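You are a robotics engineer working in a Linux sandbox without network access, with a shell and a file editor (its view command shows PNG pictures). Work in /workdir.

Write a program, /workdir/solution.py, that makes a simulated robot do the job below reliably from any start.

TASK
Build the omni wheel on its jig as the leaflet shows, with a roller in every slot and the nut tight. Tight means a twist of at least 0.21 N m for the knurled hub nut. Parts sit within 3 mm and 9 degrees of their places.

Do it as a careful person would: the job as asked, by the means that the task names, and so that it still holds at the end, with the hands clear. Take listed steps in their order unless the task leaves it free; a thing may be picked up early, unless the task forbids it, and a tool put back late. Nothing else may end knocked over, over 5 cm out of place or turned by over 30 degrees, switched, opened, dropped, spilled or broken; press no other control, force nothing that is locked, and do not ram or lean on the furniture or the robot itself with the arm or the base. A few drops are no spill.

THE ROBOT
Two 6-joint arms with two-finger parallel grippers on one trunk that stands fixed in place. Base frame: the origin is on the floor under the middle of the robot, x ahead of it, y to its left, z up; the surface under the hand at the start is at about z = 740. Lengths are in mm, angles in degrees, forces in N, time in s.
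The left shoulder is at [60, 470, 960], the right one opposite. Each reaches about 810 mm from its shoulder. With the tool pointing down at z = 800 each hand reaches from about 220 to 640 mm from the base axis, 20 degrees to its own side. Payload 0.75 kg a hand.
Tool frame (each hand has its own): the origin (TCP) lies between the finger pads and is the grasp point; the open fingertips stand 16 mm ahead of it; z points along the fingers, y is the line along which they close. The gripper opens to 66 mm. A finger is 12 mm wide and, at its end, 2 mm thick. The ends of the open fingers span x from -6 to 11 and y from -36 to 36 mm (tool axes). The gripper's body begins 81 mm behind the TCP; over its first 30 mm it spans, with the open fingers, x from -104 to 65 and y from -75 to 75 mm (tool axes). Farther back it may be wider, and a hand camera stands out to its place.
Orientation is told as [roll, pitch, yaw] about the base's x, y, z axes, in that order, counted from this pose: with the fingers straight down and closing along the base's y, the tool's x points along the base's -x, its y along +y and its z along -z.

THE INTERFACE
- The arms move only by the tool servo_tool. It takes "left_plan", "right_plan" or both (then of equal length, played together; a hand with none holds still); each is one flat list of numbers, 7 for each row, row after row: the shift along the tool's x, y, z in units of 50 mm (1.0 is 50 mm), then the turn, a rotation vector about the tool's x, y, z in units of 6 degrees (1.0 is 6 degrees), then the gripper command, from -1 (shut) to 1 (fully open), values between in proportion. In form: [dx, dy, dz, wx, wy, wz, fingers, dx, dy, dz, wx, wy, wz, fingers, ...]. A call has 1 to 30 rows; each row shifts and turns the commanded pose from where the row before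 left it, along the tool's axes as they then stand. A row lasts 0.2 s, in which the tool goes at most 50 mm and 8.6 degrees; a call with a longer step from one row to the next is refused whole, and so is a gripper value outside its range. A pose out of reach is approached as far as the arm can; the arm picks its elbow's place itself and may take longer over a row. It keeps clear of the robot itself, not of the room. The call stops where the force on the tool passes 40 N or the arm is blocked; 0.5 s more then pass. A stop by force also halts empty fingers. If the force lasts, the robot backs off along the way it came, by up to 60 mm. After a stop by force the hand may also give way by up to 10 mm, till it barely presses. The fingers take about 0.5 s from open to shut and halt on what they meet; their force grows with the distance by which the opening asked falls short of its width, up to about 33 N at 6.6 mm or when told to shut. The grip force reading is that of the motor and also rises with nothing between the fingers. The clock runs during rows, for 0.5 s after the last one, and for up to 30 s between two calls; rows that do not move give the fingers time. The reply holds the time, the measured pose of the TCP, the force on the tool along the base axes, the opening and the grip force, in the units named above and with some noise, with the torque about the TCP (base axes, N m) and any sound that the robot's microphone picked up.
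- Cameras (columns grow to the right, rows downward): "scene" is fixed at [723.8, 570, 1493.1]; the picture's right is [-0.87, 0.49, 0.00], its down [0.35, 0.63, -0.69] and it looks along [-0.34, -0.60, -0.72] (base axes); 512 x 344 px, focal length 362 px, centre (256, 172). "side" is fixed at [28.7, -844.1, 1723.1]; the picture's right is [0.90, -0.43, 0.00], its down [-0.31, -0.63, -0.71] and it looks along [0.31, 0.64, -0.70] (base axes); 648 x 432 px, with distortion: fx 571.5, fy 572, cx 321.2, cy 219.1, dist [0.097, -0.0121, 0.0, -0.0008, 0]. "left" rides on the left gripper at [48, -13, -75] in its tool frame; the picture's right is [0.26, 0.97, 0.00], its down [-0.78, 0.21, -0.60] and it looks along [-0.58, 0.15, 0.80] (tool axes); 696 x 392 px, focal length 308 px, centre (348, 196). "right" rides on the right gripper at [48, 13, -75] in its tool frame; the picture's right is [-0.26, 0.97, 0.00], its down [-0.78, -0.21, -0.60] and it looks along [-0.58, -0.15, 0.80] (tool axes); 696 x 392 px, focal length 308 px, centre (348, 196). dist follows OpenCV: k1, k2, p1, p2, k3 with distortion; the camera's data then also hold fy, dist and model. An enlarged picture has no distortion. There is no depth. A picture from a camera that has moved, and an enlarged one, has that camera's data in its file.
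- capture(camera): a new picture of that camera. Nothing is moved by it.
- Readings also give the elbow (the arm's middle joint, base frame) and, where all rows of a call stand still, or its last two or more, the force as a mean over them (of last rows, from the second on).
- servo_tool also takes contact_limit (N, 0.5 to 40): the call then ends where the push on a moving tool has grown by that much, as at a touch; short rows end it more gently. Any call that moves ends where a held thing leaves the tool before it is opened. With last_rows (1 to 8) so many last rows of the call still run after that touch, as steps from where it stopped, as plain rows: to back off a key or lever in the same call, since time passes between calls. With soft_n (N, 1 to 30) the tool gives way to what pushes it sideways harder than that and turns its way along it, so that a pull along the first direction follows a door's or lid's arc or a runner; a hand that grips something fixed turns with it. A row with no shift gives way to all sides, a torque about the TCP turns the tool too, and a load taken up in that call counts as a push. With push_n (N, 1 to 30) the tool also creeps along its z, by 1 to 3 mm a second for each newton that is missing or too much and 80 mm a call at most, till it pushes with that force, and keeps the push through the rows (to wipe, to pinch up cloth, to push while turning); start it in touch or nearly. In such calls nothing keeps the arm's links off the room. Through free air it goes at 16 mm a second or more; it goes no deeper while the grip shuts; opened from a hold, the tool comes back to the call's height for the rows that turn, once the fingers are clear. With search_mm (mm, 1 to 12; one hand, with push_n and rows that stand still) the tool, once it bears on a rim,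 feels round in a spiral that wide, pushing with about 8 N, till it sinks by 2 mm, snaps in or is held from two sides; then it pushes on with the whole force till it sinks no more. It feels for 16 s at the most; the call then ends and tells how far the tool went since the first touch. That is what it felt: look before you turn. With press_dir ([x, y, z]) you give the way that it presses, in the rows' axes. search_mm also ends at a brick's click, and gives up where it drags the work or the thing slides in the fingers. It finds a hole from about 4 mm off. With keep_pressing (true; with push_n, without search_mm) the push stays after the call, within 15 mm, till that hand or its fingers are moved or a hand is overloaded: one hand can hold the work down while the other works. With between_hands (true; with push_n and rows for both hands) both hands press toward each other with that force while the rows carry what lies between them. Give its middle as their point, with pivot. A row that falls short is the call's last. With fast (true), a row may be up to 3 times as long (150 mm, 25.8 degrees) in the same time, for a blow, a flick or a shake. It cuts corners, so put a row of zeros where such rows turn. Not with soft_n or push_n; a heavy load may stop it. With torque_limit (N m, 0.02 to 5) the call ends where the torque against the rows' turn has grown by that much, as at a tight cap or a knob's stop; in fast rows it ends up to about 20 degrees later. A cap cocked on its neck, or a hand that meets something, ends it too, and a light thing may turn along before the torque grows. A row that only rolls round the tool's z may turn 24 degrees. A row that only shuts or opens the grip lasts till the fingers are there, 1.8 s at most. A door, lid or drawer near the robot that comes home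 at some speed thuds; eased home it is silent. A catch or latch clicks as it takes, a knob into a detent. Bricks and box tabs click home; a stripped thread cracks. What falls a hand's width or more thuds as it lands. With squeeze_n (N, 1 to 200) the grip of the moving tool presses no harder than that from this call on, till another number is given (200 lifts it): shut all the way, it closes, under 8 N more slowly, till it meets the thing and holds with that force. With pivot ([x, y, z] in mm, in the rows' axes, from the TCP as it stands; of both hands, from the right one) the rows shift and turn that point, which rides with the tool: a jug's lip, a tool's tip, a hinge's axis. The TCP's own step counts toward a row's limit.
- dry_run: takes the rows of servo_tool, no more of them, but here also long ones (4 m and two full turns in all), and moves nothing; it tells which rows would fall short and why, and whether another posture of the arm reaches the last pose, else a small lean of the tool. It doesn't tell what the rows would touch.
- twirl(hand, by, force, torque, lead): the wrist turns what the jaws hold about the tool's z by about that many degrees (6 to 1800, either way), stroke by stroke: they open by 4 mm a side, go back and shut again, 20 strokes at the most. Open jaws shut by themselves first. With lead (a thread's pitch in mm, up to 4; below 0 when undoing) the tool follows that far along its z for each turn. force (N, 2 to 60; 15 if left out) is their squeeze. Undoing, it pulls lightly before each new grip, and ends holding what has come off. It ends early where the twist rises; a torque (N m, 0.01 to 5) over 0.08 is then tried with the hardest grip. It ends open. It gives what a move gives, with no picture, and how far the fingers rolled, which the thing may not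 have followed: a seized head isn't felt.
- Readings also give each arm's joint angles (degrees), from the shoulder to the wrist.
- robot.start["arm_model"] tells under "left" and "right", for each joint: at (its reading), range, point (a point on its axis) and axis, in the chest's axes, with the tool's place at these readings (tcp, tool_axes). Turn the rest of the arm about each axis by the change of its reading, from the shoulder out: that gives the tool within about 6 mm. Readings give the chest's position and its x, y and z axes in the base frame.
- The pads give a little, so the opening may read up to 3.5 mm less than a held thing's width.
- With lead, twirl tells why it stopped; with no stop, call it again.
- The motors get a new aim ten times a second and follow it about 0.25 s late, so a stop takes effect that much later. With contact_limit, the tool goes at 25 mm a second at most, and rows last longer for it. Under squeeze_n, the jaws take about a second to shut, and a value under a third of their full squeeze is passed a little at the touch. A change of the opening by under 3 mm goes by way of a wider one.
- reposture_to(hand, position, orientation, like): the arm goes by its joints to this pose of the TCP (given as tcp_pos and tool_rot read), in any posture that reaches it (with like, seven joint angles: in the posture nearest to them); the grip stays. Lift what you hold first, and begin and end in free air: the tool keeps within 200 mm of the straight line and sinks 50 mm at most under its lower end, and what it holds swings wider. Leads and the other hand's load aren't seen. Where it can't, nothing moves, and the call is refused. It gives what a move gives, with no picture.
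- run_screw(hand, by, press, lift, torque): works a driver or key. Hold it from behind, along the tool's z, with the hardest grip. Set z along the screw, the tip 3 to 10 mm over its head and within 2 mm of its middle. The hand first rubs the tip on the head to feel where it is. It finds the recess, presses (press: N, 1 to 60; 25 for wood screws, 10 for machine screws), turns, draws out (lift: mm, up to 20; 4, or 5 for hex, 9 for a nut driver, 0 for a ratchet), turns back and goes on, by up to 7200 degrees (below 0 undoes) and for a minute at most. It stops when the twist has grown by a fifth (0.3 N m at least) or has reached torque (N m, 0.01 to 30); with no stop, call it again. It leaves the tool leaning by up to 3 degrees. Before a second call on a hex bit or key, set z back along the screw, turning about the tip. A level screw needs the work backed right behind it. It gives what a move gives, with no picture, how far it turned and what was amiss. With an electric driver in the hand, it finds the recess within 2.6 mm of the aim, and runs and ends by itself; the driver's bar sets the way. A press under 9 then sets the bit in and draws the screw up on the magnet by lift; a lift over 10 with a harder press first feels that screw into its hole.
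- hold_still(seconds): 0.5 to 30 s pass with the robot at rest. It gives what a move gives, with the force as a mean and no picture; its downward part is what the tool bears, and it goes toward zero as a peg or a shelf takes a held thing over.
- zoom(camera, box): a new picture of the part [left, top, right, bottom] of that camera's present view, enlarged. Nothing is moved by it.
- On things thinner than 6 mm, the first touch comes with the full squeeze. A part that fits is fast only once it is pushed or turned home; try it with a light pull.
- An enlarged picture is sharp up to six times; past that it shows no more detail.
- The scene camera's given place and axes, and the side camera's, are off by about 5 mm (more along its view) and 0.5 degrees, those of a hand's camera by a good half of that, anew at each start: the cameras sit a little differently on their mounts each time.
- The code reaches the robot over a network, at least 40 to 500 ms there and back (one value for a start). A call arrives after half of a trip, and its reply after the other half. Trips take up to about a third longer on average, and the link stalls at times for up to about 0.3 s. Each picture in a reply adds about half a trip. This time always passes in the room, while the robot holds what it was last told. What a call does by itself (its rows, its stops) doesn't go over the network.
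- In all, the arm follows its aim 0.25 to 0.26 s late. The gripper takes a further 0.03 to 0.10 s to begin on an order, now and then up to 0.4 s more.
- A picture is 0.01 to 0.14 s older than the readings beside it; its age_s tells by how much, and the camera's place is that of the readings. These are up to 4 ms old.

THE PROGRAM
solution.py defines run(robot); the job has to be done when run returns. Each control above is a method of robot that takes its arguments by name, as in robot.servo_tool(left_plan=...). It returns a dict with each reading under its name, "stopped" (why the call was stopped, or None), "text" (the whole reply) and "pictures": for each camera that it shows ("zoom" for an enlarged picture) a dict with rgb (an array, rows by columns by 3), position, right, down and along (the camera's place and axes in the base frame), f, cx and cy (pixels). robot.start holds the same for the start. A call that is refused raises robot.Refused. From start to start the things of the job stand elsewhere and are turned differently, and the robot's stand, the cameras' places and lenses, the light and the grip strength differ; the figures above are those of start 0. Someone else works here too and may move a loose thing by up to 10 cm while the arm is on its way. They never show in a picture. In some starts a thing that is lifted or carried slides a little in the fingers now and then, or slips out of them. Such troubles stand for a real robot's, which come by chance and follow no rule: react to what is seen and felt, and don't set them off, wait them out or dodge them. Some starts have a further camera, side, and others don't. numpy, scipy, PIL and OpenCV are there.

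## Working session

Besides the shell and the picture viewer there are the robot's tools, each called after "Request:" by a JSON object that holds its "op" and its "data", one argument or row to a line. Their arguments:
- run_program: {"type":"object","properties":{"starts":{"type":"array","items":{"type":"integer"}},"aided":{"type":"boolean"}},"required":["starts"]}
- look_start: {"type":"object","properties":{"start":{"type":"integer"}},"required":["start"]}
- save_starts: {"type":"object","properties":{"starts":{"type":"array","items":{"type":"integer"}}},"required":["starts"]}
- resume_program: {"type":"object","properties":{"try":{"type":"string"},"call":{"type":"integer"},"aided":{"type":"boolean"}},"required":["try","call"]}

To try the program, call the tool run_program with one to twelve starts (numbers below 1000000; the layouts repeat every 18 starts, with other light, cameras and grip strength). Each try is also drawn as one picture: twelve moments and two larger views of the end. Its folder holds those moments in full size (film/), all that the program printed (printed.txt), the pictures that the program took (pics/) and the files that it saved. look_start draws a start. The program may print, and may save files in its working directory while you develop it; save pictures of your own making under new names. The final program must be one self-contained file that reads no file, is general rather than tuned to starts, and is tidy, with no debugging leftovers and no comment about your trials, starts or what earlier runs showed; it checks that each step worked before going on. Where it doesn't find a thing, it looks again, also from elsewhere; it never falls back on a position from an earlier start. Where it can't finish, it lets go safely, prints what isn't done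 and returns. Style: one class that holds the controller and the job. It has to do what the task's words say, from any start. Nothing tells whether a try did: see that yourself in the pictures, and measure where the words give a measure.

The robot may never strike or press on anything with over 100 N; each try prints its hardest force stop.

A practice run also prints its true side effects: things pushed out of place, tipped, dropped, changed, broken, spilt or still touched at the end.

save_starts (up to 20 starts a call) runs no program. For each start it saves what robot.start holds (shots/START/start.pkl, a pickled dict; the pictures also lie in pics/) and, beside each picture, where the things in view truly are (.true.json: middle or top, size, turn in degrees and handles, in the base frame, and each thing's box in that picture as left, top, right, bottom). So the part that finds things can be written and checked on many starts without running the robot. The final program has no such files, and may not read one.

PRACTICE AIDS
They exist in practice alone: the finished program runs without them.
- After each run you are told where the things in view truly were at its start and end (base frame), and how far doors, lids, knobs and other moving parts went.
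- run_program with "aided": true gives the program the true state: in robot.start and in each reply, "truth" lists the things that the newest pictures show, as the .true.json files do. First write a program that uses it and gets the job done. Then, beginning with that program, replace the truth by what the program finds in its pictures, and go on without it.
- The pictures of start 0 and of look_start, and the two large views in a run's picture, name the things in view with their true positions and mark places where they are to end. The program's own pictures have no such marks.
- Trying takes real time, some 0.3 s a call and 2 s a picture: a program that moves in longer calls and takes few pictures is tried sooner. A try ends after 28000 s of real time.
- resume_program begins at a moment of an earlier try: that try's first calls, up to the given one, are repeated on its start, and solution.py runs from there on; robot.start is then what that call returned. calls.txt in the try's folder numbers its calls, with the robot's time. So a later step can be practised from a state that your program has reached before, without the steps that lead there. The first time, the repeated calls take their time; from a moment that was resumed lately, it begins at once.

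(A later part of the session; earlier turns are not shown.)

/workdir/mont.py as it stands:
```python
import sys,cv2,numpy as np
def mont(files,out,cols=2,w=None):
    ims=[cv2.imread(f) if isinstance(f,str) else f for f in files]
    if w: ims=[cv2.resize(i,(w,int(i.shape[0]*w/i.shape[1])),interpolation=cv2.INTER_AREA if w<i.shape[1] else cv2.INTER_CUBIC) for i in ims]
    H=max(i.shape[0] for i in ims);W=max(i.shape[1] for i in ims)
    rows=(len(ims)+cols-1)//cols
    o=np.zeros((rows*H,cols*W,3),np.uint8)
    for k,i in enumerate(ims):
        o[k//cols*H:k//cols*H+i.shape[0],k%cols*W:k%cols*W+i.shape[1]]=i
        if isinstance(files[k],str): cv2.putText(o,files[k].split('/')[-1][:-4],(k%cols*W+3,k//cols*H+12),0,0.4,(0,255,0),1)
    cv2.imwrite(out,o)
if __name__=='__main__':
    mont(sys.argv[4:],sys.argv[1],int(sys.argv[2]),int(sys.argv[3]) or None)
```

```bash
cd /workdir && for s in 24 15; do echo == $s; grep -E '^[0-9]+ (Y|turn)' runs/027_start$s/log.txt | sed -n 1,400p | grep -n -E ' Y ' | head -60 | cut -c1-210; done
```

```text
== 24
24:307 Y in weak 56.19 M [0.17 0.12 0.08 0.08 0.14 0.17] w 28.40 21.20 H(1,0,783 y-3 t2) L(1,0,767 y1 t2) P(0,0,785 y7 t2)
25:319 Y in weak 55.95 M [0.16 0.11 0.05 0.12 0.11 0.18] w 29.10 21.80 H(0,0,783 y-4 t0) L(0,0,767 y0 t0) P(0,0,785 y6 t0)
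26:331 Y in weak 55.72 M [0.17 0.13 0.05 0.10 0.11 0.17] w 28.60 21.80 H(0,0,783 y-4 t0) L(0,0,767 y0 t0) P(0,0,785 y6 t0)
27:342 Y in weak 55.51 M [0.14 0.09 0.03 0.11 0.20 0.21] w 29.10 22.40 H(0,0,783 y-4 t1) L(0,0,767 y-1 t1) P(0,0,785 y6 t1)
28:355 Y in weak 55.20 M [0.22 0.26 0.22 0.35 0.39 0.47] w 28.40 21.40 H(0,0,783 y-4 t0) L(0,0,767 y-2 t0) P(1,0,785 y4 t0)
34:394 Y out 55.06 M [-0.34 -0.43 -0.37 -0.29 -0.31 -0.30] w 28.40 33.30 H(0,0,783 y4 t0) L(0,0,767 y6 t0) P(1,0,785 y12 t0)
35:406 Y out 54.95 M [-0.29 -0.26 -0.14 -0.14 -0.16 -0.13] w 29.10 32.90 H(0,0,783 y4 t1) L(0,0,767 y6 t1) P(1,0,785 y12 t1)
36:417 Y out 55.11 M [-0.18 -0.15 -0.05 -0.10 -0.10 -0.16] w 28.40 32.80 H(0,1,783 y3 t2) L(0,0,768 y5 t2) P(0,1,786 y12 t2)
37:429 Y out 55.31 M [-0.16 -0.07 -0.04 -0.09 -0.12 -0.10] w 29.00 32.80 H(0,0,783 y4 t0) L(0,0,767 y6 t0) P(0,0,785 y12 t0)
38:440 Y in strong 55.56 M [0.14 0.12 0.08 0.07 0.09 0.17] w 28.80 33.20 H(0,0,782 y-4 t0) L(0,0,767 y-1 t0) P(0,0,785 y5 t0)
39:453 Y in strong 55.38 M [0.22 0.11 0.02 0.09 0.16 0.12] w 28.40 33.30 H(0,-1,783 y-4 t1) L(0,0,767 y-1 t1) P(0,-1,785 y5 t1)
40:464 Y in strong 55.19 M [0.14 0.14 0.14 0.25 0.25 0.38] w 28.80 32.40 H(0,0,783 y-4 t0) L(0,0,767 y-2 t0) P(0,0,785 y4 t0)
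46:509 Y out 54.80 M [-0.63 -0.29 -0.50 -0.46 -0.21 -0.67] w 28.50 32.80 H(0,-1,783 y5 t1) L(0,-1,767 y7 t1) P(0,-1,785 y14 t1)
47:524 Y out 54.78 M [-0.40 -0.32 -0.25 -0.26 -0.27 -0.27] w 28.30 32.60 H(0,0,783 y4 t1) L(0,0,767 y8 t1) P(0,-1,785 y14 t1)
48:536 Y out 54.85 M [-0.24 -0.15 -0.03 -0.13 -0.16 -0.12] w 29.00 33.00 H(0,0,783 y4 t1) L(0,0,767 y8 t1) P(1,0,785 y14 t1)
49:548 Y out 55.06 M [-0.11 -0.06 0.01 -0.09 -0.11 -0.16] w 28.30 32.90 H(0,0,783 y4 t1) L(0,0,767 y8 t1) P(0,0,785 y14 t1)
50:561 Y in strong 55.27 M [0.12 0.10 0.07 0.12 0.17 0.14] w 28.20 32.90 H(0,0,783 y-4 t0) L(0,0,767 y0 t0) P(0,0,785 y7 t0)
51:572 Y in strong 55.37 M [0.18 0.08 0.08 0.12 0.18 0.26] w 29.00 33.00 H(0,0,783 y-4 t1) L(0,0,767 y0 t1) P(1,0,785 y6 t1)
52:583 Y in strong 55.18 M [0.32 0.26 0.24 0.30 0.45 0.48] w 28.40 33.00 H(0,0,783 y-5 t0) L(0,0,767 y-2 t0) P(0,0,785 y5 t0)
58:617 Y out 54.92 M [-0.50 -0.17 -0.43 -0.42 -0.44 -0.41] w 28.40 33.10 H(0,0,783 y4 t1) L(0,0,767 y6 t1) P(0,0,785 y12 t1)
59:628 Y out 54.76 M [-0.36 -0.35 -0.20 -0.30 -0.24 -0.22] w 28.30 32.90 H(0,-1,783 y4 t2) L(0,-1,767 y7 t2) P(0,-1,785 y13 t2)
60:643 Y out 54.83 M [-0.24 -0.18 -0.09 -0.09 -0.14 -0.11] w 29.00 32.90 H(0,0,783 y4 t1) L(0,0,767 y7 t1) P(1,0,785 y13 t1)
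61:657 Y out 55.03 M [-0.14 -0.15 -0.05 -0.09 -0.12 -0.22] w 28.60 33.20 H(0,0,783 y4 t0) L(0,0,767 y7 t0) P(0,0,785 y13 t0)
62:682 Y in weak 55.29 M [0.18 0.13 0.10 0.11 0.12 0.18] w 28.40 19.70 H(1,0,783 y-4 t1) L(0,0,767 y0 t1) P(1,0,785 y7 t1)
63:695 Y in weak 55.41 M [0.16 0.15 0.11 0.15 0.18 0.22] w 29.40 19.90 H(0,0,783 y-4 t0) L(0,0,767 y-1 t0) P(0,0,785 y6 t0)
64:707 Y in weak 55.13 M [0.27 0.29 0.23 0.30 0.44 0.44] w 28.50 22.00 H(0,0,783 y-5 t1) L(0,0,767 y-2 t1) P(0,0,785 y4 t1)
70:750 Y out 54.89 M [-0.31 -0.38 -0.20 -0.33 -0.34 -0.31] w 28.50 33.20 H(0,0,783 y4 t1) L(0,0,767 y6 t1) P(1,0,785 y13 t1)
71:761 Y out 54.77 M [-0.29 -0.18 -0.07 -0.22 -0.15 -0.18] w 28.90 33.00 H(0,0,783 y4 t1) L(0,0,767 y7 t1) P(1,0,785 y13 t1)
72:772 Y out 54.95 M [-0.09 -0.08 -0.04 -0.15 -0.12 -0.17] w 28.30 33.10 H(0,-1,783 y4 t1) L(0,0,767 y6 t1) P(1,0,785 y13 t1)
73:783 Y out 55.19 M [-0.16 -0.11 -0.02 -0.09 -0.11 -0.17] w 29.00 33.10 H(0,-1,783 y4 t1) L(0,0,767 y7 t1) P(1,-1,785 y13 t1)
74:794 Y in strong 55.46 M [0.18 0.11 0.09 0.06 0.15 0.17] w 29.10 33.40 H(0,0,783 y-4 t1) L(0,0,767 y-1 t1) P(1,0,785 y5 t1)
75:806 Y in strong 55.41 M [0.17 0.10 0.04 0.06 0.18 0.08] w 28.10 33.00 H(0,0,783 y-4 t1) L(0,0,767 y-1 t1) P(1,0,785 y5 t1)
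76:817 Y in strong 55.16 M [0.16 0.13 0.13 0.19 0.26 0.32] w 28.70 33.10 H(0,0,783 y-4 t0) L(0,0,767 y-2 t0) P(1,0,785 y5 t0)
82:857 Y out 54.83 M [-0.41 -0.37 -0.27 -0.30 -0.33 -0.31] w 28.40 33.00 H(0,0,783 y4 t0) L(0,0,767 y6 t0) P(1,0,785 y12 t0)
83:869 Y out 54.85 M [-0.25 -0.26 -0.12 -0.15 -0.15 -0.22] w 28.90 33.10 H(0,0,783 y4 t1) L(0,0,767 y6 t1) P(1,0,785 y12 t1)
84:881 Y out 55.01 M [-0.14 -0.11 -0.05 -0.08 -0.13 -0.17] w 28.30 32.90 H(0,0,783 y4 t0) L(0,0,767 y6 t0) P(1,0,785 y12 t0)
85:892 Y out 55.22 M [-0.12 -0.08 -0.03 -0.07 -0.14 -0.17] w 29.30 33.00 H(0,-1,783 y4 t1) L(0,0,767 y6 t1) P(0,-1,785 y12 t1)
86:903 Y in strong 55.48 M [0.12 0.11 0.06 0.07 0.12 0.15] w 28.90 32.80 H(1,-1,783 y-3 t1) L(0,0,767 y-1 t1) P(1,-1,785 y5 t1)
87:916 Y in strong 55.57 M [0.15 0.12 0.05 0.11 0.11 0.14] w 28.10 32.80 H(0,0,783 y-4 t1) L(0,0,767 y-1 t1) P(0,0,785 y5 t1)
88:928 Y in strong 55.35 M [0.14 0.19 0.13 0.19 0.22 0.30] w 29.00 33.10 H(0,0,783 y-4 t0) L(0,0,767 y-2 t0) P(1,0,785 y4 t0)
89:943 Y in strong 55.14 M [0.36 0.31 0.33 0.29 0.57 0.71] w 28.30 33.10 H(0,0,783 y-5 t1) L(0,0,767 y-5 t1) P(0,0,785 y2 t1)
95:984 Y out 54.96 M [-0.43 -0.21 -0.43 -0.46 -0.45 -0.48] w 28.40 32.70 H(0,0,783 y4 t1) L(0,0,767 y3 t1) P(1,0,785 y10 t1)
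96:998 Y out 54.90 M [-0.38 -0.31 -0.20 -0.28 -0.25 -0.25] w 28.40 32.60 H(0,-1,783 y4 t2) L(0,0,767 y4 t1) P(1,-1,785 y10 t1)
97:1010 Y out 54.91 M [-0.17 -0.12 0.02 -0.11 -0.13 -0.15] w 29.10 33.30 H(0,0,783 y4 t0) L(0,0,767 y4 t0) P(0,0,785 y10 t0)
98:1023 Y out 55.10 M [-0.15 -0.06 -0.07 -0.13 -0.11 -0.15] w 28.30 33.70 H(0,0,783 y4 t1) L(0,0,767 y4 t1) P(0,0,785 y11 t1)
99:1050 Y in weak 55.43 M [0.17 0.09 0.02 0.13 0.13 0.13] w 28.60 20.10 H(1,0,783 y-4 t1) L(0,0,767 y-3 t1) P(1,0,785 y3 t1)
100:1063 Y in weak 55.37 M [0.08 0.10 0.09 0.15 0.26 0.25] w 29.20 19.40 H(0,0,783 y-4 t1) L(0,0,767 y-4 t1) P(1,0,785 y2 t1)
101:1079 Y in weak 55.18 M [0.31 0.23 0.23 0.30 0.44 0.47] w 28.30 22.20 H(0,0,783 y-5 t0) L(0,0,767 y-6 t0) P(1,0,785 y0 t0)
107:1123 Y out 54.97 M [-0.35 -0.42 -0.29 -0.31 -0.34 -0.34] w 28.50 33.40 H(0,0,782 y4 t0) L(0,0,767 y3 t0) P(1,0,785 y9 t0)
108:1139 Y out 54.93 M [-0.28 -0.23 -0.13 -0.14 -0.15 -0.18] w 28.80 33.30 H(0,0,783 y4 t0) L(0,0,767 y4 t0) P(0,0,785 y10 t0)
109:1150 Y out 55.05 M [-0.20 -0.13 -0.04 -0.13 -0.13 -0.10] w 28.30 33.30 H(0,0,783 y4 t1) L(0,0,767 y3 t1) P(0,0,785 y10 t1)
110:1163 Y out 55.30 M [-0.14 -0.14 -0.13 -0.10 -0.14 -0.14] w 29.30 33.00 H(0,0,782 y4 t0) L(0,0,767 y4 t0) P(0,-1,785 y10 t0)
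111:1178 Y in strong 55.55 M [0.15 0.12 0.05 0.13 0.14 0.21] w 29.20 32.90 H(0,0,783 y-4 t1) L(0,0,767 y-4 t1) P(1,-1,785 y2 t1)
112:1191 Y in strong 55.55 M [0.22 0.10 0.04 0.09 0.15 0.13] w 28.20 32.60 H(0,0,783 y-4 t0) L(0,0,767 y-4 t0) P(0,-1,785 y2 t0)
113:1205 Y in strong 55.34 M [0.16 0.16 0.12 0.16 0.29 0.26] w 28.80 33.20 H(0,0,783 y-4 t1) L(0,0,767 y-5 t1) P(0,-1,785 y1 t1)
114:1217 Y in strong 55.10 M [0.38 0.37 0.25 0.38 0.56 0.67] w 28.20 32.70 H(0,0,783 y-5 t0) L(0,0,767 y-7 t0) P(0,-1,785 y-1 t0)
120:1264 Y out 54.73 M [-0.53 -0.59 -0.22 -0.35 -0.32 -0.49] w 28.70 32.70 H(0,0,783 y5 t1) L(0,0,767 y4 t1) P(1,-1,785 y10 t1)
121:1278 Y out 54.68 M [-0.37 -0.37 -0.19 -0.25 -0.24 -0.22] w 28.20 32.80 H(0,0,783 y4 t1) L(0,0,767 y5 t1) P(1,-1,785 y11 t1)
122:1294 Y out 54.78 M [-0.14 -0.06 -0.00 -0.09 -0.14 -0.17] w 29.00 33.00 H(0,0,783 y4 t1) L(0,0,767 y5 t1) P(1,-1,785 y11 t1)
123:1306 Y out 55.04 M [-0.16 -0.15 -0.04 -0.08 -0.13 -0.19] w 28.10 33.00 H(1,0,783 y4 t1) L(0,0,767 y5 t1) P(1,-1,785 y11 t1)
== 15
25:327 Y in weak 56.14 M [0.11 0.14 0.01 0.11 0.12 0.18] w 29.30 20.40 H(0,0,783 y-4 t0) L(0,0,767 y1 t0) P(1,0,785 y5 t0)
26:340 Y in weak 56.02 M [0.12 0.15 0.07 0.14 0.11 0.17] w 28.40 20.40 H(0,0,783 y-4 t0) L(0,0,767 y1 t0) P(0,0,785 y5 t0)
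27:352 Y in weak 55.77 M [0.13 0.15 0.04 0.13 0.10 0.19] w 28.90 21.20 H(0,0,782 y-4 t0) L(0,0,767 y0 t0) P(1,0,785 y4 t0)
28:364 Y in weak 55.53 M [0.26 0.27 0.18 0.23 0.29 0.40] w 28.80 19.10 H(0,0,783 y-4 t1) L(0,0,767 y-1 t1) P(1,1,785 y3 t1)
34:403 Y out 55.19 M [-0.25 -0.39 -0.27 -0.28 -0.28 -0.33] w 28.40 33.20 H(0,0,783 y4 t0) L(0,0,767 y7 t0) P(0,0,785 y11 t0)
35:414 Y out 55.30 M [-0.27 -0.22 -0.08 -0.10 -0.12 -0.18] w 28.90 32.70 H(0,0,783 y4 t1) L(0,0,767 y7 t1) P(0,0,785 y11 t1)
36:426 Y out 55.48 M [-0.16 -0.13 -0.06 -0.16 -0.09 -0.21] w 28.70 32.90 H(0,0,783 y4 t1) L(0,0,767 y7 t1) P(0,1,785 y11 t1)
37:438 Y out 55.72 M [-0.16 -0.17 -0.08 -0.05 -0.11 -0.13] w 29.20 32.40 H(0,0,783 y4 t0) L(0,0,767 y7 t0) P(0,0,785 y11 t0)
38:450 Y in strong 55.99 M [0.15 0.12 0.04 0.13 0.14 0.17] w 29.00 32.90 H(0,0,783 y-4 t1) L(0,0,767 y-1 t1) P(0,0,785 y3 t1)
39:462 Y in strong 55.80 M [0.17 0.14 0.07 0.10 0.14 0.22] w 28.30 33.00 H(0,0,783 y-4 t0) L(0,0,767 y-1 t0) P(0,0,785 y3 t0)
40:475 Y in strong 55.57 M [0.13 0.16 0.13 0.17 0.23 0.33] w 29.00 33.10 H(0,0,783 y-4 t0) L(0,0,767 y-1 t0) P(0,0,785 y2 t0)
41:488 Y in strong 55.40 M [0.35 0.32 0.24 0.43 0.46 0.64] w 28.50 32.60 H(0,0,783 y-5 t1) L(0,0,767 y-3 t1) P(1,0,785 y0 t1)
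47:533 Y out 55.10 M [-0.50 -0.49 -0.26 -0.27 -0.31 -0.35] w 28.90 33.00 H(0,0,783 y4 t1) L(0,0,767 y6 t1) P(1,0,785 y10 t1)
48:546 Y out 55.25 M [-0.36 -0.25 -0.15 -0.18 -0.12 -0.21] w 28.10 33.00 H(0,0,783 y4 t1) L(0,0,767 y7 t1) P(1,0,785 y10 t1)
49:557 Y out 55.44 M [-0.13 -0.15 -0.03 -0.13 -0.09 -0.21] w 29.10 33.10 H(0,0,783 y4 t0) L(0,0,767 y7 t0) P(1,0,785 y11 t0)
50:568 Y out 55.62 M [-0.21 -0.16 -0.05 -0.13 -0.11 -0.16] w 28.50 32.50 H(0,0,783 y4 t0) L(0,0,767 y7 t0) P(0,0,785 y11 t0)
51:579 Y in strong 55.89 M [0.20 0.17 0.08 0.14 0.17 0.15] w 28.10 32.70 H(0,0,783 y-4 t1) L(0,0,767 y0 t1) P(1,0,785 y4 t1)
52:593 Y in strong 55.82 M [0.18 0.11 0.05 0.13 0.11 0.18] w 29.10 33.20 H(1,0,783 y-4 t1) L(0,0,767 y0 t1) P(1,1,785 y4 t1)
53:605 Y in strong 55.59 M [0.16 0.15 0.06 0.21 0.28 0.36] w 28.20 33.10 H(0,0,783 y-4 t1) L(0,0,767 y-1 t1) P(1,0,785 y3 t1)
59:642 Y out 55.21 M [-0.45 -0.40 -0.34 -0.33 -0.38 -0.38] w 28.40 32.70 H(0,-1,783 y4 t1) L(0,0,767 y7 t1) P(1,0,785 y10 t1)
60:654 Y out 55.18 M [-0.34 -0.17 -0.23 -0.18 -0.25 -0.26] w 28.20 33.20 H(0,0,783 y4 t1) L(0,0,767 y7 t1) P(1,0,785 y11 t1)
61:665 Y out 55.31 M [-0.20 -0.19 -0.04 -0.10 -0.10 -0.18] w 29.10 32.80 H(0,0,783 y4 t0) L(0,0,767 y7 t0) P(0,0,785 y11 t0)
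62:677 Y out 55.54 M [-0.17 -0.17 -0.10 -0.09 -0.07 -0.21] w 28.40 33.10 H(0,0,783 y4 t1) L(0,0,767 y7 t1) P(1,0,785 y11 t1)
63:701 Y in weak 55.68 M [0.17 0.15 0.05 0.09 0.14 0.16] w 28.40 21.30 H(0,0,783 y-4 t1) L(0,0,767 y0 t1) P(1,0,785 y4 t1)
64:713 Y in weak 55.65 M [0.18 0.15 0.06 0.13 0.16 0.25] w 29.30 21.60 H(0,0,783 y-4 t0) L(0,0,767 y0 t0) P(0,0,785 y4 t0)
65:725 Y in weak 55.46 M [0.24 0.24 0.17 0.29 0.38 0.45] w 28.60 22.10 H(0,0,783 y-4 t1) L(0,0,767 y-1 t1) P(0,1,785 y2 t1)
71:761 Y out 55.25 M [-0.43 -0.37 -0.21 -0.36 -0.27 -0.33] w 28.30 32.90 H(0,0,783 y4 t1) L(0,0,767 y7 t1) P(0,0,785 y11 t1)
72:773 Y out 55.30 M [-0.23 -0.24 -0.07 -0.11 -0.17 -0.17] w 28.80 32.70 H(0,-1,783 y4 t1) L(0,0,767 y7 t1) P(0,0,785 y11 t1)
73:786 Y out 55.43 M [-0.13 -0.13 -0.04 -0.14 -0.16 -0.18] w 28.10 32.70 H(0,0,783 y4 t0) L(0,0,767 y7 t0) P(0,0,785 y11 t0)
74:800 Y out 55.69 M [-0.14 -0.15 -0.05 -0.12 -0.13 -0.20] w 28.80 33.00 H(0,0,783 y4 t1) L(0,0,767 y8 t1) P(0,0,785 y11 t1)
75:811 Y in strong 55.95 M [0.16 0.19 0.06 0.13 0.11 0.19] w 28.70 32.90 H(0,0,783 y-4 t1) L(0,0,767 y0 t1) P(1,0,785 y4 t1)
76:826 Y in strong 55.87 M [0.19 0.16 0.04 0.12 0.14 0.18] w 28.30 33.10 H(0,0,783 y-4 t0) L(0,0,767 y0 t0) P(0,0,785 y4 t0)
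77:838 Y in strong 55.60 M [0.17 0.15 0.10 0.16 0.24 0.33] w 29.00 33.10 H(0,0,783 y-4 t1) L(0,0,767 y-1 t1) P(1,0,785 y3 t1)
78:849 Y in strong 55.46 M [0.34 0.35 0.20 0.32 0.51 0.60] w 28.50 33.00 H(0,0,783 y-5 t0) L(0,0,767 y-3 t0) P(0,0,785 y1 t0)
84:888 Y out 55.13 M [-0.52 -0.45 -0.36 -0.30 -0.30 -0.30] w 28.50 32.70 H(0,0,783 y4 t1) L(0,0,767 y7 t1) P(0,0,785 y11 t1)
85:904 Y out 55.26 M [-0.33 -0.19 -0.08 -0.17 -0.14 -0.21] w 28.90 33.40 H(0,0,782 y4 t0) L(0,0,767 y7 t0) P(0,0,785 y11 t0)
86:916 Y out 55.42 M [-0.18 -0.15 -0.01 -0.11 -0.15 -0.17] w 28.50 33.10 H(0,0,783 y4 t1) L(0,0,767 y7 t1) P(0,0,785 y11 t1)
87:928 Y out 55.65 M [-0.18 -0.16 -0.03 -0.15 -0.15 -0.18] w 28.90 32.60 H(0,0,782 y4 t0) L(0,0,767 y8 t0) P(0,0,785 y12 t0)
88:939 Y in strong 55.91 M [0.13 0.14 0.03 0.12 0.13 0.19] w 28.40 33.30 H(0,0,783 y-4 t0) L(0,0,767 y0 t0) P(1,0,785 y4 t0)
89:952 Y in strong 55.83 M [0.17 0.18 0.03 0.07 0.13 0.18] w 28.40 32.60 H(0,0,782 y-4 t0) L(0,0,767 y1 t0) P(0,0,785 y4 t0)
90:964 Y in strong 55.65 M [0.19 0.15 0.06 0.22 0.28 0.32] w 28.90 33.00 H(0,0,783 y-4 t0) L(0,0,767 y0 t0) P(0,0,785 y4 t0)
96:1001 Y out 55.26 M [-0.35 -0.46 -0.33 -0.40 -0.41 -0.40] w 28.20 33.20 H(0,-1,783 y4 t1) L(0,0,767 y7 t1) P(0,0,785 y11 t1)
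97:1012 Y out 55.24 M [-0.39 -0.26 -0.13 -0.20 -0.18 -0.23] w 27.90 33.10 H(0,-1,783 y4 t1) L(0,0,767 y7 t1) P(0,-1,785 y11 t1)
98:1024 Y out 55.31 M [-0.21 -0.16 -0.07 -0.11 -0.11 -0.16] w 28.80 32.60 H(0,0,783 y4 t1) L(0,0,767 y8 t1) P(0,0,785 y11 t1)
99:1036 Y out 55.49 M [-0.19 -0.04 -0.02 -0.12 -0.11 -0.16] w 28.40 32.50 H(0,0,783 y4 t0) L(0,0,767 y8 t0) P(0,0,785 y11 t0)
100:1063 Y in weak 55.67 M [0.14 0.12 0.07 0.14 0.13 0.18] w 28.60 21.40 H(1,0,783 y-3 t2) L(0,0,767 y0 t2) P(1,0,785 y4 t2)
101:1079 Y in weak 55.61 M [0.15 0.15 0.07 0.10 0.13 0.23] w 29.10 22.40 H(1,0,783 y-4 t2) L(1,0,767 y0 t2) P(1,0,785 y4 t2)
102:1092 Y in weak 55.44 M [0.20 0.25 0.14 0.27 0.31 0.49] w 28.60 21.90 H(0,0,783 y-4 t0) L(0,0,767 y-2 t0) P(0,0,785 y2 t0)
108:1129 Y out 55.24 M [-0.30 -0.35 -0.15 -0.27 -0.27 -0.34] w 28.30 33.30 H(0,-1,783 y4 t1) L(0,0,767 y7 t1) P(0,-1,785 y10 t1)
109:1142 Y out 55.29 M [-0.29 -0.18 -0.08 -0.14 -0.15 -0.18] w 28.80 33.10 H(0,0,783 y4 t1) L(0,0,767 y7 t1) P(1,0,785 y11 t1)
110:1153 Y out 55.46 M [-0.15 -0.12 -0.03 -0.10 -0.16 -0.19] w 28.60 33.30 H(0,0,783 y4 t0) L(0,0,767 y7 t0) P(0,0,785 y11 t0)
111:1166 Y out 55.68 M [-0.10 -0.17 -0.07 -0.10 -0.13 -0.21] w 28.80 33.00 H(0,0,783 y4 t0) L(0,0,767 y7 t0) P(0,0,785 y10 t0)
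112:1178 Y in strong 55.84 M [0.13 0.18 0.04 0.11 0.12 0.21] w 28.60 33.10 H(0,0,783 y-4 t1) L(0,0,767 y0 t1) P(0,0,785 y3 t1)
113:1192 Y in strong 55.82 M [0.12 0.13 0.05 0.08 0.14 0.20] w 28.90 32.80 H(0,0,783 y-4 t1) L(0,0,767 y0 t1) P(0,0,785 y3 t1)
114:1204 Y in strong 55.63 M [0.15 0.14 0.07 0.19 0.25 0.31] w 28.90 32.70 H(0,0,783 y-4 t1) L(0,0,767 y-1 t1) P(1,0,785 y2 t1)
115:1216 Y in strong 55.47 M [0.36 0.36 0.20 0.30 0.49 0.61] w 28.40 32.50 H(0,0,783 y-5 t0) L(0,0,767 y-3 t0) P(1,0,785 y1 t0)
121:1268 Y out 55.18 M [-0.56 -0.48 -0.21 -0.30 -0.28 -0.37] w 28.40 33.90 H(0,0,783 y4 t0) L(0,0,767 y7 t0) P(1,0,785 y10 t0)
122:1280 Y out 55.34 M [-0.29 -0.18 -0.05 -0.16 -0.18 -0.19] w 28.30 33.10 H(0,-1,783 y4 t1) L(0,0,767 y7 t1) P(0,0,785 y10 t1)
123:1293 Y out 55.50 M [-0.19 -0.11 -0.09 -0.09 -0.17 -0.17] w 28.90 33.50 H(0,0,782 y4 t0) L(0,0,767 y7 t0) P(0,0,785 y10 t0)
124:1306 Y out 55.73 M [-0.17 -0.17 -0.06 -0.11 -0.13 -0.14] w 28.60 33.10 H(0,0,783 y4 t0) L(0,0,767 y6 t0) P(0,0,785 y10 t0)
```

```bash
cd /workdir && for s in 28 41; do echo == $s; grep -n -B12 -A40 -m1 SETBACK runs/027_start$s/log.txt | cut -c1-200; done
```

```text
== 28
123-140 gate 20.30 21.30 [-6.39 0.54 -4.27 -0.11 -0.76 0.14] [-8.10 -7.80 5.30]
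124-141 wiggled 20.30 16.68 [-1.76 0.20 -1.71 0.22 -0.28 0.22] [12.80 13.00 -3.20]
125-143 down 2.52 [-3.56 0.40 -0.75 -0.02 -0.87 0.18]
126-147 sits collar 0.82 [0.50 0.26 0.50] 0.15
127-147 checkpoint nut
128-148 plan left nut 6.19 4.00 0.00 44.00 [-58.73 60.14 59.68 44.67 33.36 -76.35]
129-150 locate nut 0.72 1.00 0.93 [468.98 -51.70 -0.00]
130-152 locate nut 0.89 1.00 0.96 [469.09 -51.92 -0.01]
131-154 settle 2 0.42
132-156 settle 1 0.37
133-156 grasp [0.10 -0.30 0.12 0.26 -0.37 -0.19]
134-157 shut 28.50 12.90
135:159 SETBACK the left arm was stopped: stopped in row 9 (left hand): the held thing left the tool; the commanded pose is now the measured one
136-165 sits nut 0.14 [1.08 1.24 4.09] 3.07
137-165 SETBACK the nut does not sit in its place
138-166 checkpoint nut
139-176 recognise nut [440.00 -76.00] 0.61 1.00 0.62
140-177 plan right nut 6.19 4.00 0.00 44.00 [59.29 55.79 68.47 -43.95 64.65 113.22]
141-180 locate nut 0.17 1.00 0.74 [448.31 -85.63 0.00]
142-180 SETBACK the nut is no longer where it was
143-183 checkpoint nut
144-185 recognise nut [446.00 -74.00] 0.42 1.00 0.49
145-186 confirm nut 0.23
146-189 recognise nut [444.00 -78.00] 0.57 1.00 0.63
147-190 plan right nut 6.19 4.00 0.00 44.00 [59.21 55.80 68.44 -43.99 64.62 113.19]
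148-193 locate nut 0.21 1.00 0.73 [450.11 -86.86 0.00]
149-193 SETBACK the nut is no longer where it was
150-196 checkpoint nut
151-198 recognise nut [446.00 -74.00] 0.36 1.00 0.50
152-199 confirm nut 0.22
153-202 recognise nut [444.00 -78.00] 0.54 1.00 0.58
154-203 plan right nut 6.19 4.00 0.00 44.00 [59.28 55.88 68.28 -43.94 64.72 113.19]
155-206 locate nut 0.15 1.00 0.71 [449.00 -85.92 0.00]
156-206 SETBACK the nut is no longer where it was
157-209 checkpoint nut
158-211 recognise nut [446.00 -74.00] 0.34 1.00 0.51
159-212 confirm nut 0.20
160-215 recognise nut [444.00 -78.00] 0.52 1.00 0.57
161-216 confirm nut 0.24
162-221 recognise nut [440.00 -76.00] 0.53 1.00 0.67
163-221 plan right nut 6.19 4.00 0.00 44.00 [59.45 56.77 66.37 -43.55 65.58 112.56]
164-223 locate nut 0.24 0.74 0.51 [443.90 -69.56 -0.00]
165-223 SETBACK the nut is no longer where it was
166-226 checkpoint nut
167-228 recognise nut [446.00 -74.00] 0.39 1.00 0.49
168-229 confirm nut 0.20
169-232 recognise nut [440.00 -78.00] 0.46 1.00 0.53
170-233 confirm nut 0.23
171-238 recognise nut [440.00 -76.00] 0.51 1.00 0.68
172-239 confirm nut 0.25
173-241 recognise nut [442.00 -76.00] 0.37 1.00 0.43
174-242 confirm nut 0.24
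175-242 recognise nut [440.00 -74.00] 0.42 1.00 0.47
== 41
53-66 down 0.27 [-0.18 -1.27 -0.23 0.07 0.24 -0.00]
54-70 sits slotted plate 0.74 [-0.27 -0.45 -0.35] 0.07
55-70 checkpoint spoked plate
56-73 refine {jig:0.83 slotted plate:0.79 hub:0.68}
57-73 sits slotted plate 0.80 [-0.29 -0.46 -0.23] 0.11
58-73 plan right spoked plate 6.32 4.00 0.00 46.00 [31.29 54.67 66.39 -39.31 39.35 69.14]
59-75 locate spoked plate 0.74 0.58 0.86 [638.01 -215.58 0.00]
60-77 locate spoked plate 0.75 0.76 0.86 [638.14 -215.60 0.01]
61-78 settle 1 0.70
62-79 settle 0 0.69
63-79 grasp [0.64 -0.34 0.78 -0.36 0.40 -0.07]
64-80 shut 31.40 12.00
65:82 SETBACK the right arm was stopped: stopped in row 10 (right hand): the held thing left the tool; the commanded pose is now the measured one
66-86 sits spoked plate 0.24 [-2.99 2.25 -7.88] 2.10
67-86 SETBACK the spoked plate does not sit in its place
68-88 checkpoint spoked plate
69-91 recognise spoked plate [646.00 -112.00] 0.50 0.82 0.79
70-92 confirm spoked plate 0.35
71-92 recognise spoked plate [758.00 -56.00] 0.19 1.00 0.59
72-92 recognise spoked plate [758.00 -238.00] 0.20 1.00 0.45
73-95 recognise spoked plate [758.00 66.00] 0.16 1.00 0.51
74-95 recognise spoked plate [636.00 -114.00] 0.44 0.83 0.90
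75-96 confirm spoked plate 0.33
76-96 recognise spoked plate [758.00 -162.00] 0.18 0.79 0.38
77-98 recognise spoked plate [628.00 -114.00] 0.52 0.87 0.89
78-99 confirm spoked plate 0.33
79-99 recognise spoked plate [758.00 -30.00] 0.18 1.00 0.54
80-99 recognise spoked plate [758.00 -160.00] 0.15 1.00 0.51
81-101 recognise roller 3 [430.92 -311.83] 0.50 1.00 0.65
82-102 confirm roller 3 0.68
83-102 recognise spoked plate [634.00 -122.00] 0.17 0.90 0.64
84-102 recognise spoked plate [758.00 -238.00] 0.16 1.00 0.47
85-104 recognise spoked plate [628.00 -116.00] 0.45 0.88 0.92
86-105 confirm spoked plate 0.28
87-105 recognise spoked plate [758.00 50.00] 0.21 1.00 0.59
88-105 recognise spoked plate [758.00 -240.00] 0.19 1.00 0.57
89-108 recognise spoked plate [758.00 72.00] 0.15 1.00 0.60
90-110 recognise spoked plate [758.00 86.00] 0.18 1.00 0.58
91-112 recognise roller 12 [494.14 293.34] 0.40 0.40 0.69
92-112 recognise spoked plate [758.00 72.00] 0.20 1.00 0.60
93-115 recognise spoked plate [758.00 64.00] 0.14 1.00 0.56
94-115 recognise spoked plate [610.00 -126.00] 0.52 0.61 0.89
95-115 recognise spoked plate [758.00 -216.00] 0.23 0.66 0.45
96-117 recognise spoked plate [758.00 -60.00] 0.11 1.00 0.64
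97-117 recognise spoked plate [758.00 -240.00] 0.18 1.00 0.59
98-117 recognise spoked plate [648.00 -132.00] 0.13 0.96 0.42
99-121 recognise roller 2 [377.01 -295.05] 0.33 0.74 0.53
100-122 confirm roller 2 0.13
101-122 recognise spoked plate [602.00 -132.00] 0.15 0.91 0.59
102-125 recognise spoked plate [624.00 -122.00] 0.50 0.87 0.56
103-126 confirm spoked plate 0.25
104-126 recognise spoked plate [758.00 -32.00] 0.24 1.00 0.45
105-126 recognise spoked plate [758.00 -246.00] 0.21 1.00 0.44
```

```bash
cd /workdir && grep -l "held thing left" runs/*/log.txt | while read f; do echo $f; awk '/checkpoint/{c=$0; k++} /held thing left/{print "   pick",k, c, "|", $0}' $f | cut -c1-160; done; ls runs | sed 's/_start/ /' | awk '{a[$1]=a[$1]" "$2} END{for(k in a) print k, a[k]}' | sort | tail -16; ls runs/027_start28 runs/027_start28/film runs/027_start28/o | head -90
```

```text
runs/016_start1/log.txt
   pick 8 305 checkpoint | core.Setback: the right arm was stopped: stopped in row 4 (right hand): the held thing left the tool; the commanded pose is now the m
runs/021_start3/log.txt
   pick 4 321 checkpoint home | 388 over3 head -83.48 e [1.61 -0.88 0.11] yaw 0.01 F [5.10 -2.80 -0.90] M -0.06 [0.01 0.05 -0.07] w 0.00 24.90 stopped in row 6 
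runs/021_start34/log.txt
   pick 4 79 checkpoint nut | 299 turn34 head -8.83 e [5.72 2.19 6.89] yaw -0.00 F [5.60 8.20 -0.80] M -0.03 [0.01 0.03 -0.08] w 0.00 15.60 stopped in row 14 (r
runs/021_start5/log.txt
   pick 3 68 checkpoint nut | 339 turn38 head -77.71 e [4.94 9.20 0.91] yaw 0.01 F [9.30 -6.60 -4.10] M -0.16 [0.06 0.05 -0.05] w 0.10 20.10 stopped in row 12 (
runs/021_start7/log.txt
   pick 2 41 checkpoint collar | 52 SETBACK the right arm was stopped: stopped in row 5 (right hand): the held thing left the tool; the commanded pose is now th
runs/022_start39/log.txt
   pick 18 446 checkpoint nut | 471 SETBACK the left arm was stopped: stopped in row 3 (left hand): the held thing left the tool; the commanded pose is now the 
runs/027_start28/log.txt
   pick 5 147 checkpoint nut | 159 SETBACK the left arm was stopped: stopped in row 9 (left hand): the held thing left the tool; the commanded pose is now the m
runs/027_start41/log.txt
   pick 3 70 checkpoint spoked plate | 82 SETBACK the right arm was stopped: stopped in row 10 (right hand): the held thing left the tool; the commanded pose is
012  18 19
013  0
014  0
015  0 2 9
016  0 1 9
017  0 2
018  0 1 2
019  0
020  13 3 5 6 7 8
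021  13 29 3 34 5 6 7 8
022  15 16 34 39 41 42 43 44 47 48 5 50
023  34
024  11 12 14 17 21 22 24 25 26 28 47 50
025  14
026  11 14 24 25 26 47
027  15 24 28 41
runs/027_start28:
calls.txt
ck_121.pkl
ck_147.pkl
ck_166.pkl
ck_183.pkl
ck_196.pkl
ck_209.pkl
ck_226.pkl
ck_256.pkl
ck_269.pkl
ck_284.pkl
ck_35.pkl
ck_60.pkl
ck_87.pkl
film
film.png
log.pkl
log.txt
o
pics
printed.txt
s
solution.py

runs/027_start28/film:
00_0s.png
01_29s.png
02_57s.png
03_86s.png
04_112s.png
05_144s.png
06_194s.png
07_242s.png
08_303s.png
09_376s.png
10_470s.png
11_575s.png

runs/027_start28/o:
0014_refine_right.jpg
0026_refine_left.jpg
0038_locate_left.jpg
0040_locate_left.jpg
0050_refine_left.jpg
0050_refine_right.jpg
0060_sits_left.jpg
0060_sits_right.jpg
0062_locate_left.jpg
0064_locate_left.jpg
0074_refine_left.jpg
0074_refine_right.jpg
0087_sits_left.jpg
0087_sits_right.jpg
0090_refine_left.jpg
0090_refine_right.jpg
0090_sits_left.jpg
0090_sits_right.jpg
0092_locate_right.jpg
0094_locate_right.jpg
0103_refine_left.jpg
0103_refine_right.jpg
0115_refine_left.jpg
0115_refine_right.jpg
0121_sits_left.jpg
0121_sits_right.jpg
0123_locate_right.jpg
0125_locate_right.jpg
0135_refine_left.jpg
0135_refine_right.jpg
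0147_sits_left.jpg
0147_sits_right.jpg
0150_locate_left.jpg
0152_locate_left.jpg
0165_sits_left.jpg
0165_sits_right.jpg
0180_locate_right.jpg
0193_locate_right.jpg
0206_locate_right.jpg
0223_locate_right.jpg
0253_locate_right.jpg
0266_locate_right.jpg
0279_locate_right.jpg
```

View /workdir/runs/027_start41/film.png

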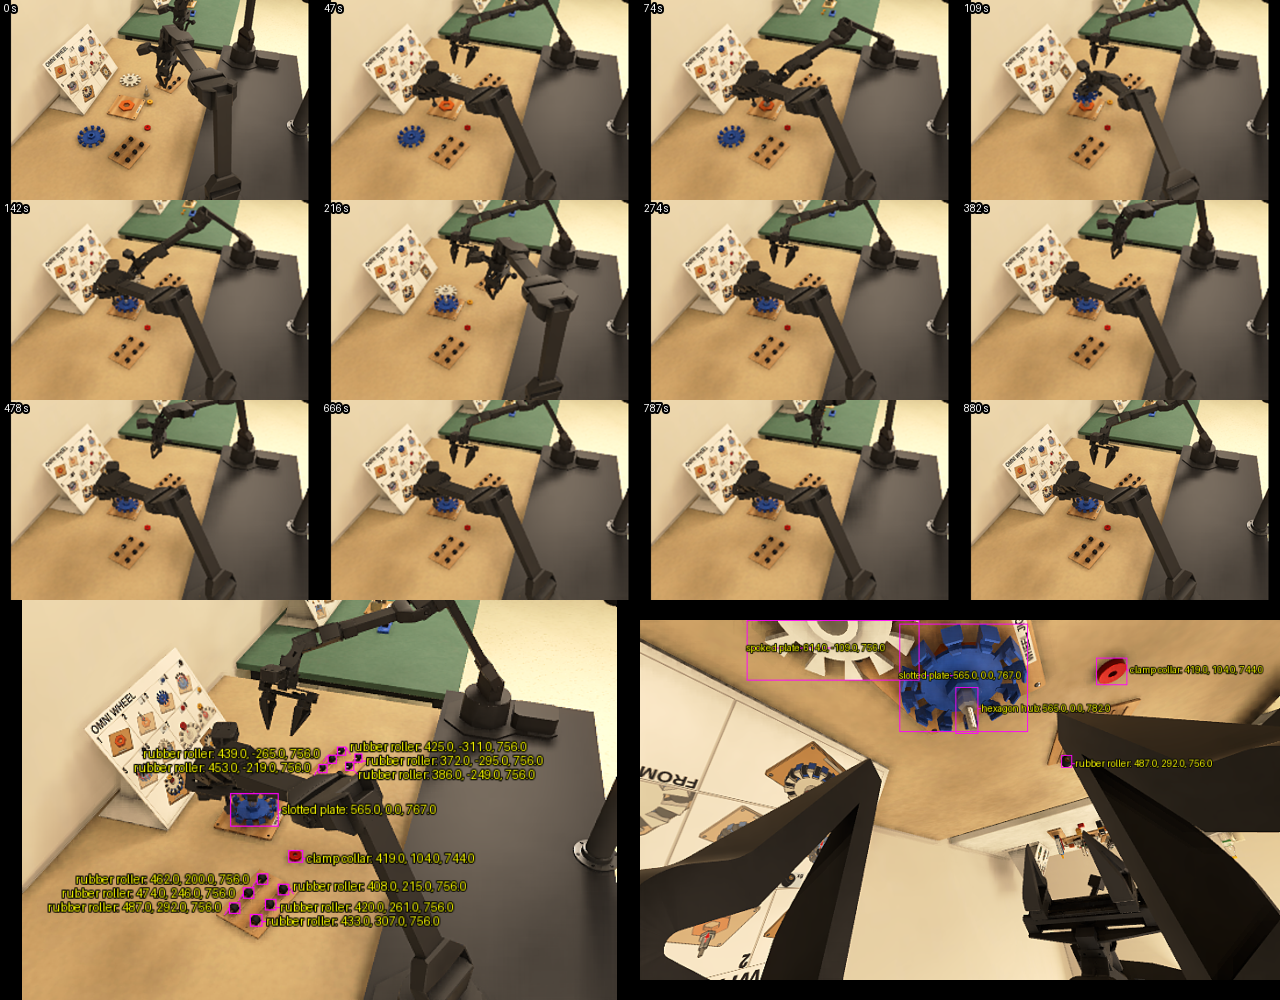

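```bash
cd /workdir && python3 mont.py v/a.png 2 640 runs/027_start28/o/0180_locate_right.jpg runs/027_start28/o/0152_locate_left.jpg runs/027_start28/o/0223_locate_right.jpg runs/027_start28/o/0165_sits_left.jpg; sed -n 155,162p runs/027_start28/calls.txt | cut -c1-200; grep -n -B8 -A25 "held thing" runs/021_start7/log.txt | cut -c1-170 | head -60; grep -n -B8 -A12 "held thing" runs/022_start39/log.txt | cut -c1-170
```

```text
155 274.2 s servo_tool
156 275.2 s servo_tool
157 277.4 s servo_tool
158 279.1 s servo_tool
159 281.8 s servo_tool
160 283.0 s servo_tool
161 284.3 s servo_tool
162 285.6 s servo_tool
37-41 checkpoint collar
38-41 plan right collar 6.38 4.00 0.00 44.00 [66.53 56.83 61.71 -34.47 64.69 103.27]
39-43 locate collar 0.89 0.92 0.89 [376.62 -3.41 0.00]
40-45 locate collar 0.88 1.00 0.81 [376.31 -3.58 -0.00]
41-46 settle 1 0.71
42-50 settle 3 0.54
43-50 grasp [0.08 -0.23 0.12 0.37 0.71 0.12]
44-51 shut 28.30 12.50
45:52 SETBACK the right arm was stopped: stopped in row 5 (right hand): the held thing left the tool; the commanded pose is now the measured one
46-56 checkpoint collar
47-62 recognise collar [378.00 4.00] 0.93 1.00 0.77
48-62 plan right collar 6.38 4.00 0.00 44.00 [66.68 58.55 58.14 -33.96 66.31 102.29]
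49-64 locate collar 0.87 0.72 0.93 [377.84 3.52 -0.00]
50-66 locate collar 0.89 1.00 0.81 [377.67 3.43 -0.01]
51-66 settle 0 1.00
52-70 settle 3 1.28
53-70 grasp [-1.25 1.00 -1.03 -0.97 0.31 -0.17]
54-71 shut 28.80 12.30
55-75 refine {jig:0.57 hub:0.77 collar:0.84}
56-75 in hand 0.84 [1.08 0.04 0.16 0.74 0.34 -0.03] 0.38
57-77 settle 1 0.36
58-78 gate 20.30 15.08 [-0.41 0.32 -0.65 -0.23 -0.08 0.48] [1.20 2.00 2.70]
59-79 down -0.16 [0.25 0.13 0.04 -0.27 -0.08 0.45]
60-83 sits collar 0.85 [0.84 0.41 -1.58] 0.16
61-83 checkpoint nut
62-83 plan right nut 6.18 4.00 0.00 44.00 [60.56 59.91 59.81 -46.58 62.71 104.70]
63-85 locate nut 0.64 0.90 0.93 [459.01 -37.07 -0.00]
64-87 locate nut 0.85 1.00 0.96 [459.16 -37.16 -0.00]
65-89 settle 2 0.71
66-90 settle 0 0.74
67-90 grasp [-0.79 0.67 -0.49 -0.18 0.05 -0.15]
68-91 shut 28.60 16.30
69-95 refine {jig:0.74 hub:0.71 nut:0.85}
70-95 in hand 0.85 [1.13 0.08 1.62 0.44 0.21 -0.13] 0.38
293-455 settle 3 0.86
294-455 grasp [-0.14 0.22 -0.11 -1.17 -0.25 0.48]
295-456 shut 28.90 16.30
296-460 refine {jig:0.80 slotted plate:0.00 spoked plate:0.82 hub:0.65 nut:0.77}
297-460 in hand 0.77 [-1.46 0.10 -1.70 1.09 0.71 0.10] 0.36
298-468 settle 7 0.68
299-469 gate 5 0.99 [-0.13 0.12 -1.13 -0.90 -0.37 -0.32] [0.40 -0.40 3.50]
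300-469 down 0.99 [-0.13 0.12 -1.13 -0.90 -0.37 -0.32]
301:471 SETBACK the left arm was stopped: stopped in row 3 (left hand): the held thing left the tool; the commanded pose is now the measured one
302-477 sits nut 0.77 [-0.03 0.09 0.42] 0.29
303-481 refine {jig:0.87 slotted plate:0.82 spoked plate:0.80 hub:0.00 nut:0.79}
304-481 nut 61.92 62.21 [-0.09 0.17 0.32 0.21 -0.18 1.62] [-0.07 0.01 0.29 0.08 0.18 -0.00]
305-485 settle 4 0.57
306-488 settle 1 0.78
307-489 grip [0.53 0.69 0.23] 26.80 33.00 0.05
308-490 turn 80.00 lim 0.30 got 80.42 e [1.58 -1.70 0.91] M 0.09 w 27.10 33.20  
309-493 refine {jig:0.79 slotted plate:0.45 spoked plate:0.78 hub:0.30 nut:0.86}
310-493 nut 61.93 61.79 [-0.06 0.16 0.32 0.23 -0.11 1.25] [-0.03 -0.02 -0.13 -0.07 0.22 -0.00]
311-495 settle 1 0.70
312-496 grip [-0.95 0.64 0.23] 26.90 33.30 -0.10
313-497 turn 80.00 lim 0.30 got 80.45 e [1.61 -0.89 1.01] M 0.11 w 26.90 33.10  
```

View /workdir/v/a.png

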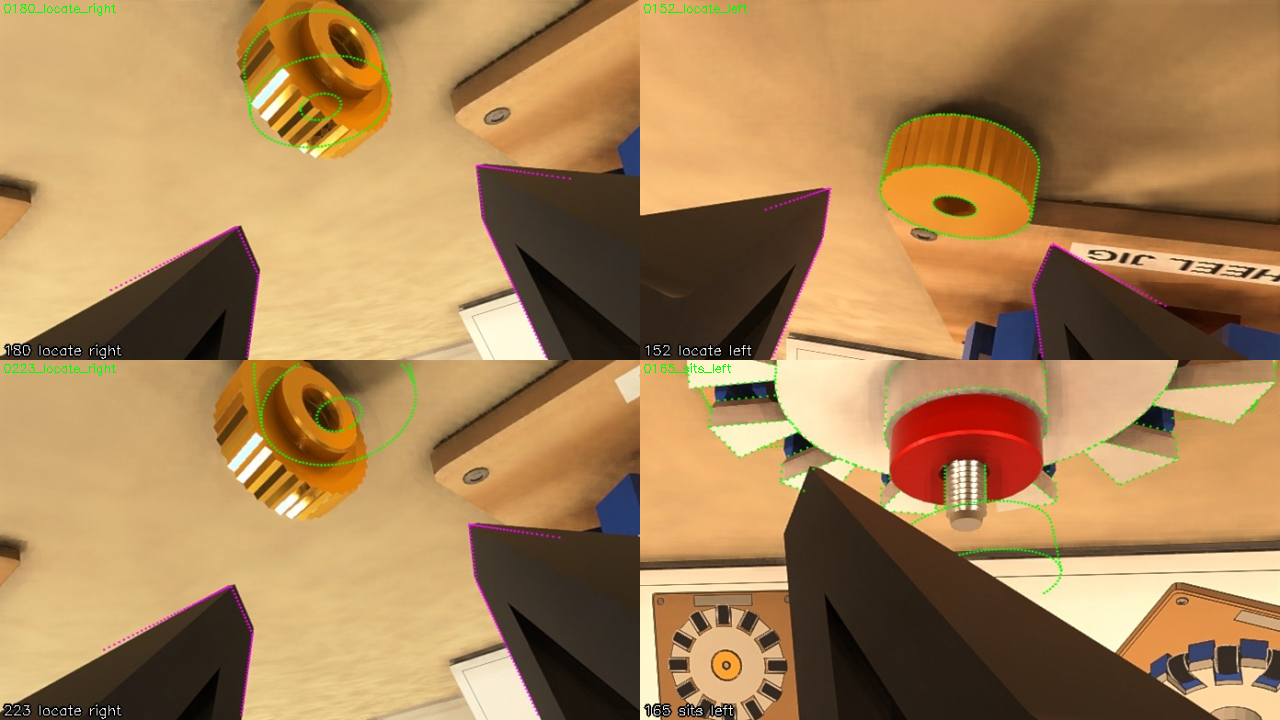

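```bash
cd /workdir && for f in runs/02[0-7]*/log.txt; do echo "$(dirname $f | cut -c6-) picks $(grep -c ' shut ' $f): $(grep SETBACK $f | cut -d' ' -f3- | cut -c1-70 | sort | uniq -c | tr '\n' ';' | tr -s ' ')"; done | cut -c1-260
```

```text
020_start13 picks 1: 
020_start3 picks 1: 
020_start5 picks 1: 
020_start6 picks 1: 
020_start7 picks 1: 
020_start8 picks 1: 
021_start13 picks 1:  5 the collar is no longer where it was;
021_start29 picks 1:  5 the collar is no longer where it was;
021_start3 picks 3:  5 the fingers do not take the nut;
021_start34 picks 3:  1 the collar is no longer where it was; 4 the fingers do not take the nut;
021_start5 picks 3:  5 the fingers do not take the nut;
021_start6 picks 3:  5 the fingers do not take the nut;
021_start7 picks 4:  1 the right arm was stopped: stopped in row 5 (right hand): the held thi;
021_start8 picks 3:  5 the fingers do not take the nut;
022_start15 picks 5: 
022_start16 picks 5: 
022_start34 picks 5: 
022_start39 picks 17:  1 the left arm was stopped: stopped in row 3 (left hand): the held thing; 1 the roller is no longer where it was;
022_start41 picks 17: 
022_start42 picks 18:  1 the fingers did not take the slotted plate cleanly; 1 the spoked plate is no longer in its place;
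022_start43 picks 17: 
022_start44 picks 17:  1 the roller is no longer where it was;
022_start47 picks 13:  7 the fingers did not take the roller cleanly; 1 the roller is no longer where it was;
022_start48 picks 20:  1 the fingers did not take the roller cleanly; 1 the hub does not go in; 1 the nut does not go in; 1 the slotted plate is no longer where it was;
022_start5 picks 5:  1 the spoked plate is no longer in its place;
022_start50 picks 1:  7 the hub does not go in; 1 the right hand cannot reach there;
023_start34 picks 0: 
024_start11 picks 0:  8 no hub is to be had;
024_start12 picks 17: 
024_start14 picks 17:  8 the fingers slip on the nut before it is felt to be tight;
024_start17 picks 17: 
024_start21 picks 17: 
024_start22 picks 17: 
024_start24 picks 17: 
024_start25 picks 17: 
024_start26 picks 18:  1 the fingers slip on the nut before it is felt to be tight; 1 the roller does not go in;
024_start28 picks 17:  1 the slotted plate is no longer where it was;
024_start47 picks 0:  8 no hub is to be had;
024_start50 picks 17:  2 the roller is no longer where it was;
025_start14 picks 0: 
026_start11 picks 2: 
026_start14 picks 5: 
026_start24 picks 5: 
026_start25 picks 5: 
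026_start26 picks 5: 
026_start47 picks 2: 
027_start15 picks 5:  1 the slotted plate is no longer where it was; 3 the wheel does not stand true on its jig;
027_start24 picks 5:  1 the collar is no longer where it was; 6 the wheel does not stand true on its jig;
027_start28 picks 5:  1 the left arm was stopped: stopped in row 9 (left hand): the held thing; 1 the nut does not sit in its place; 7 the nut is no longer where it was;
027_start41 picks 3:  7 no spoked plate is to be had; 1 the right arm was stopped: stopped in row 10 (right hand): the held th; 1 the spoked plate does not sit in its place;
```

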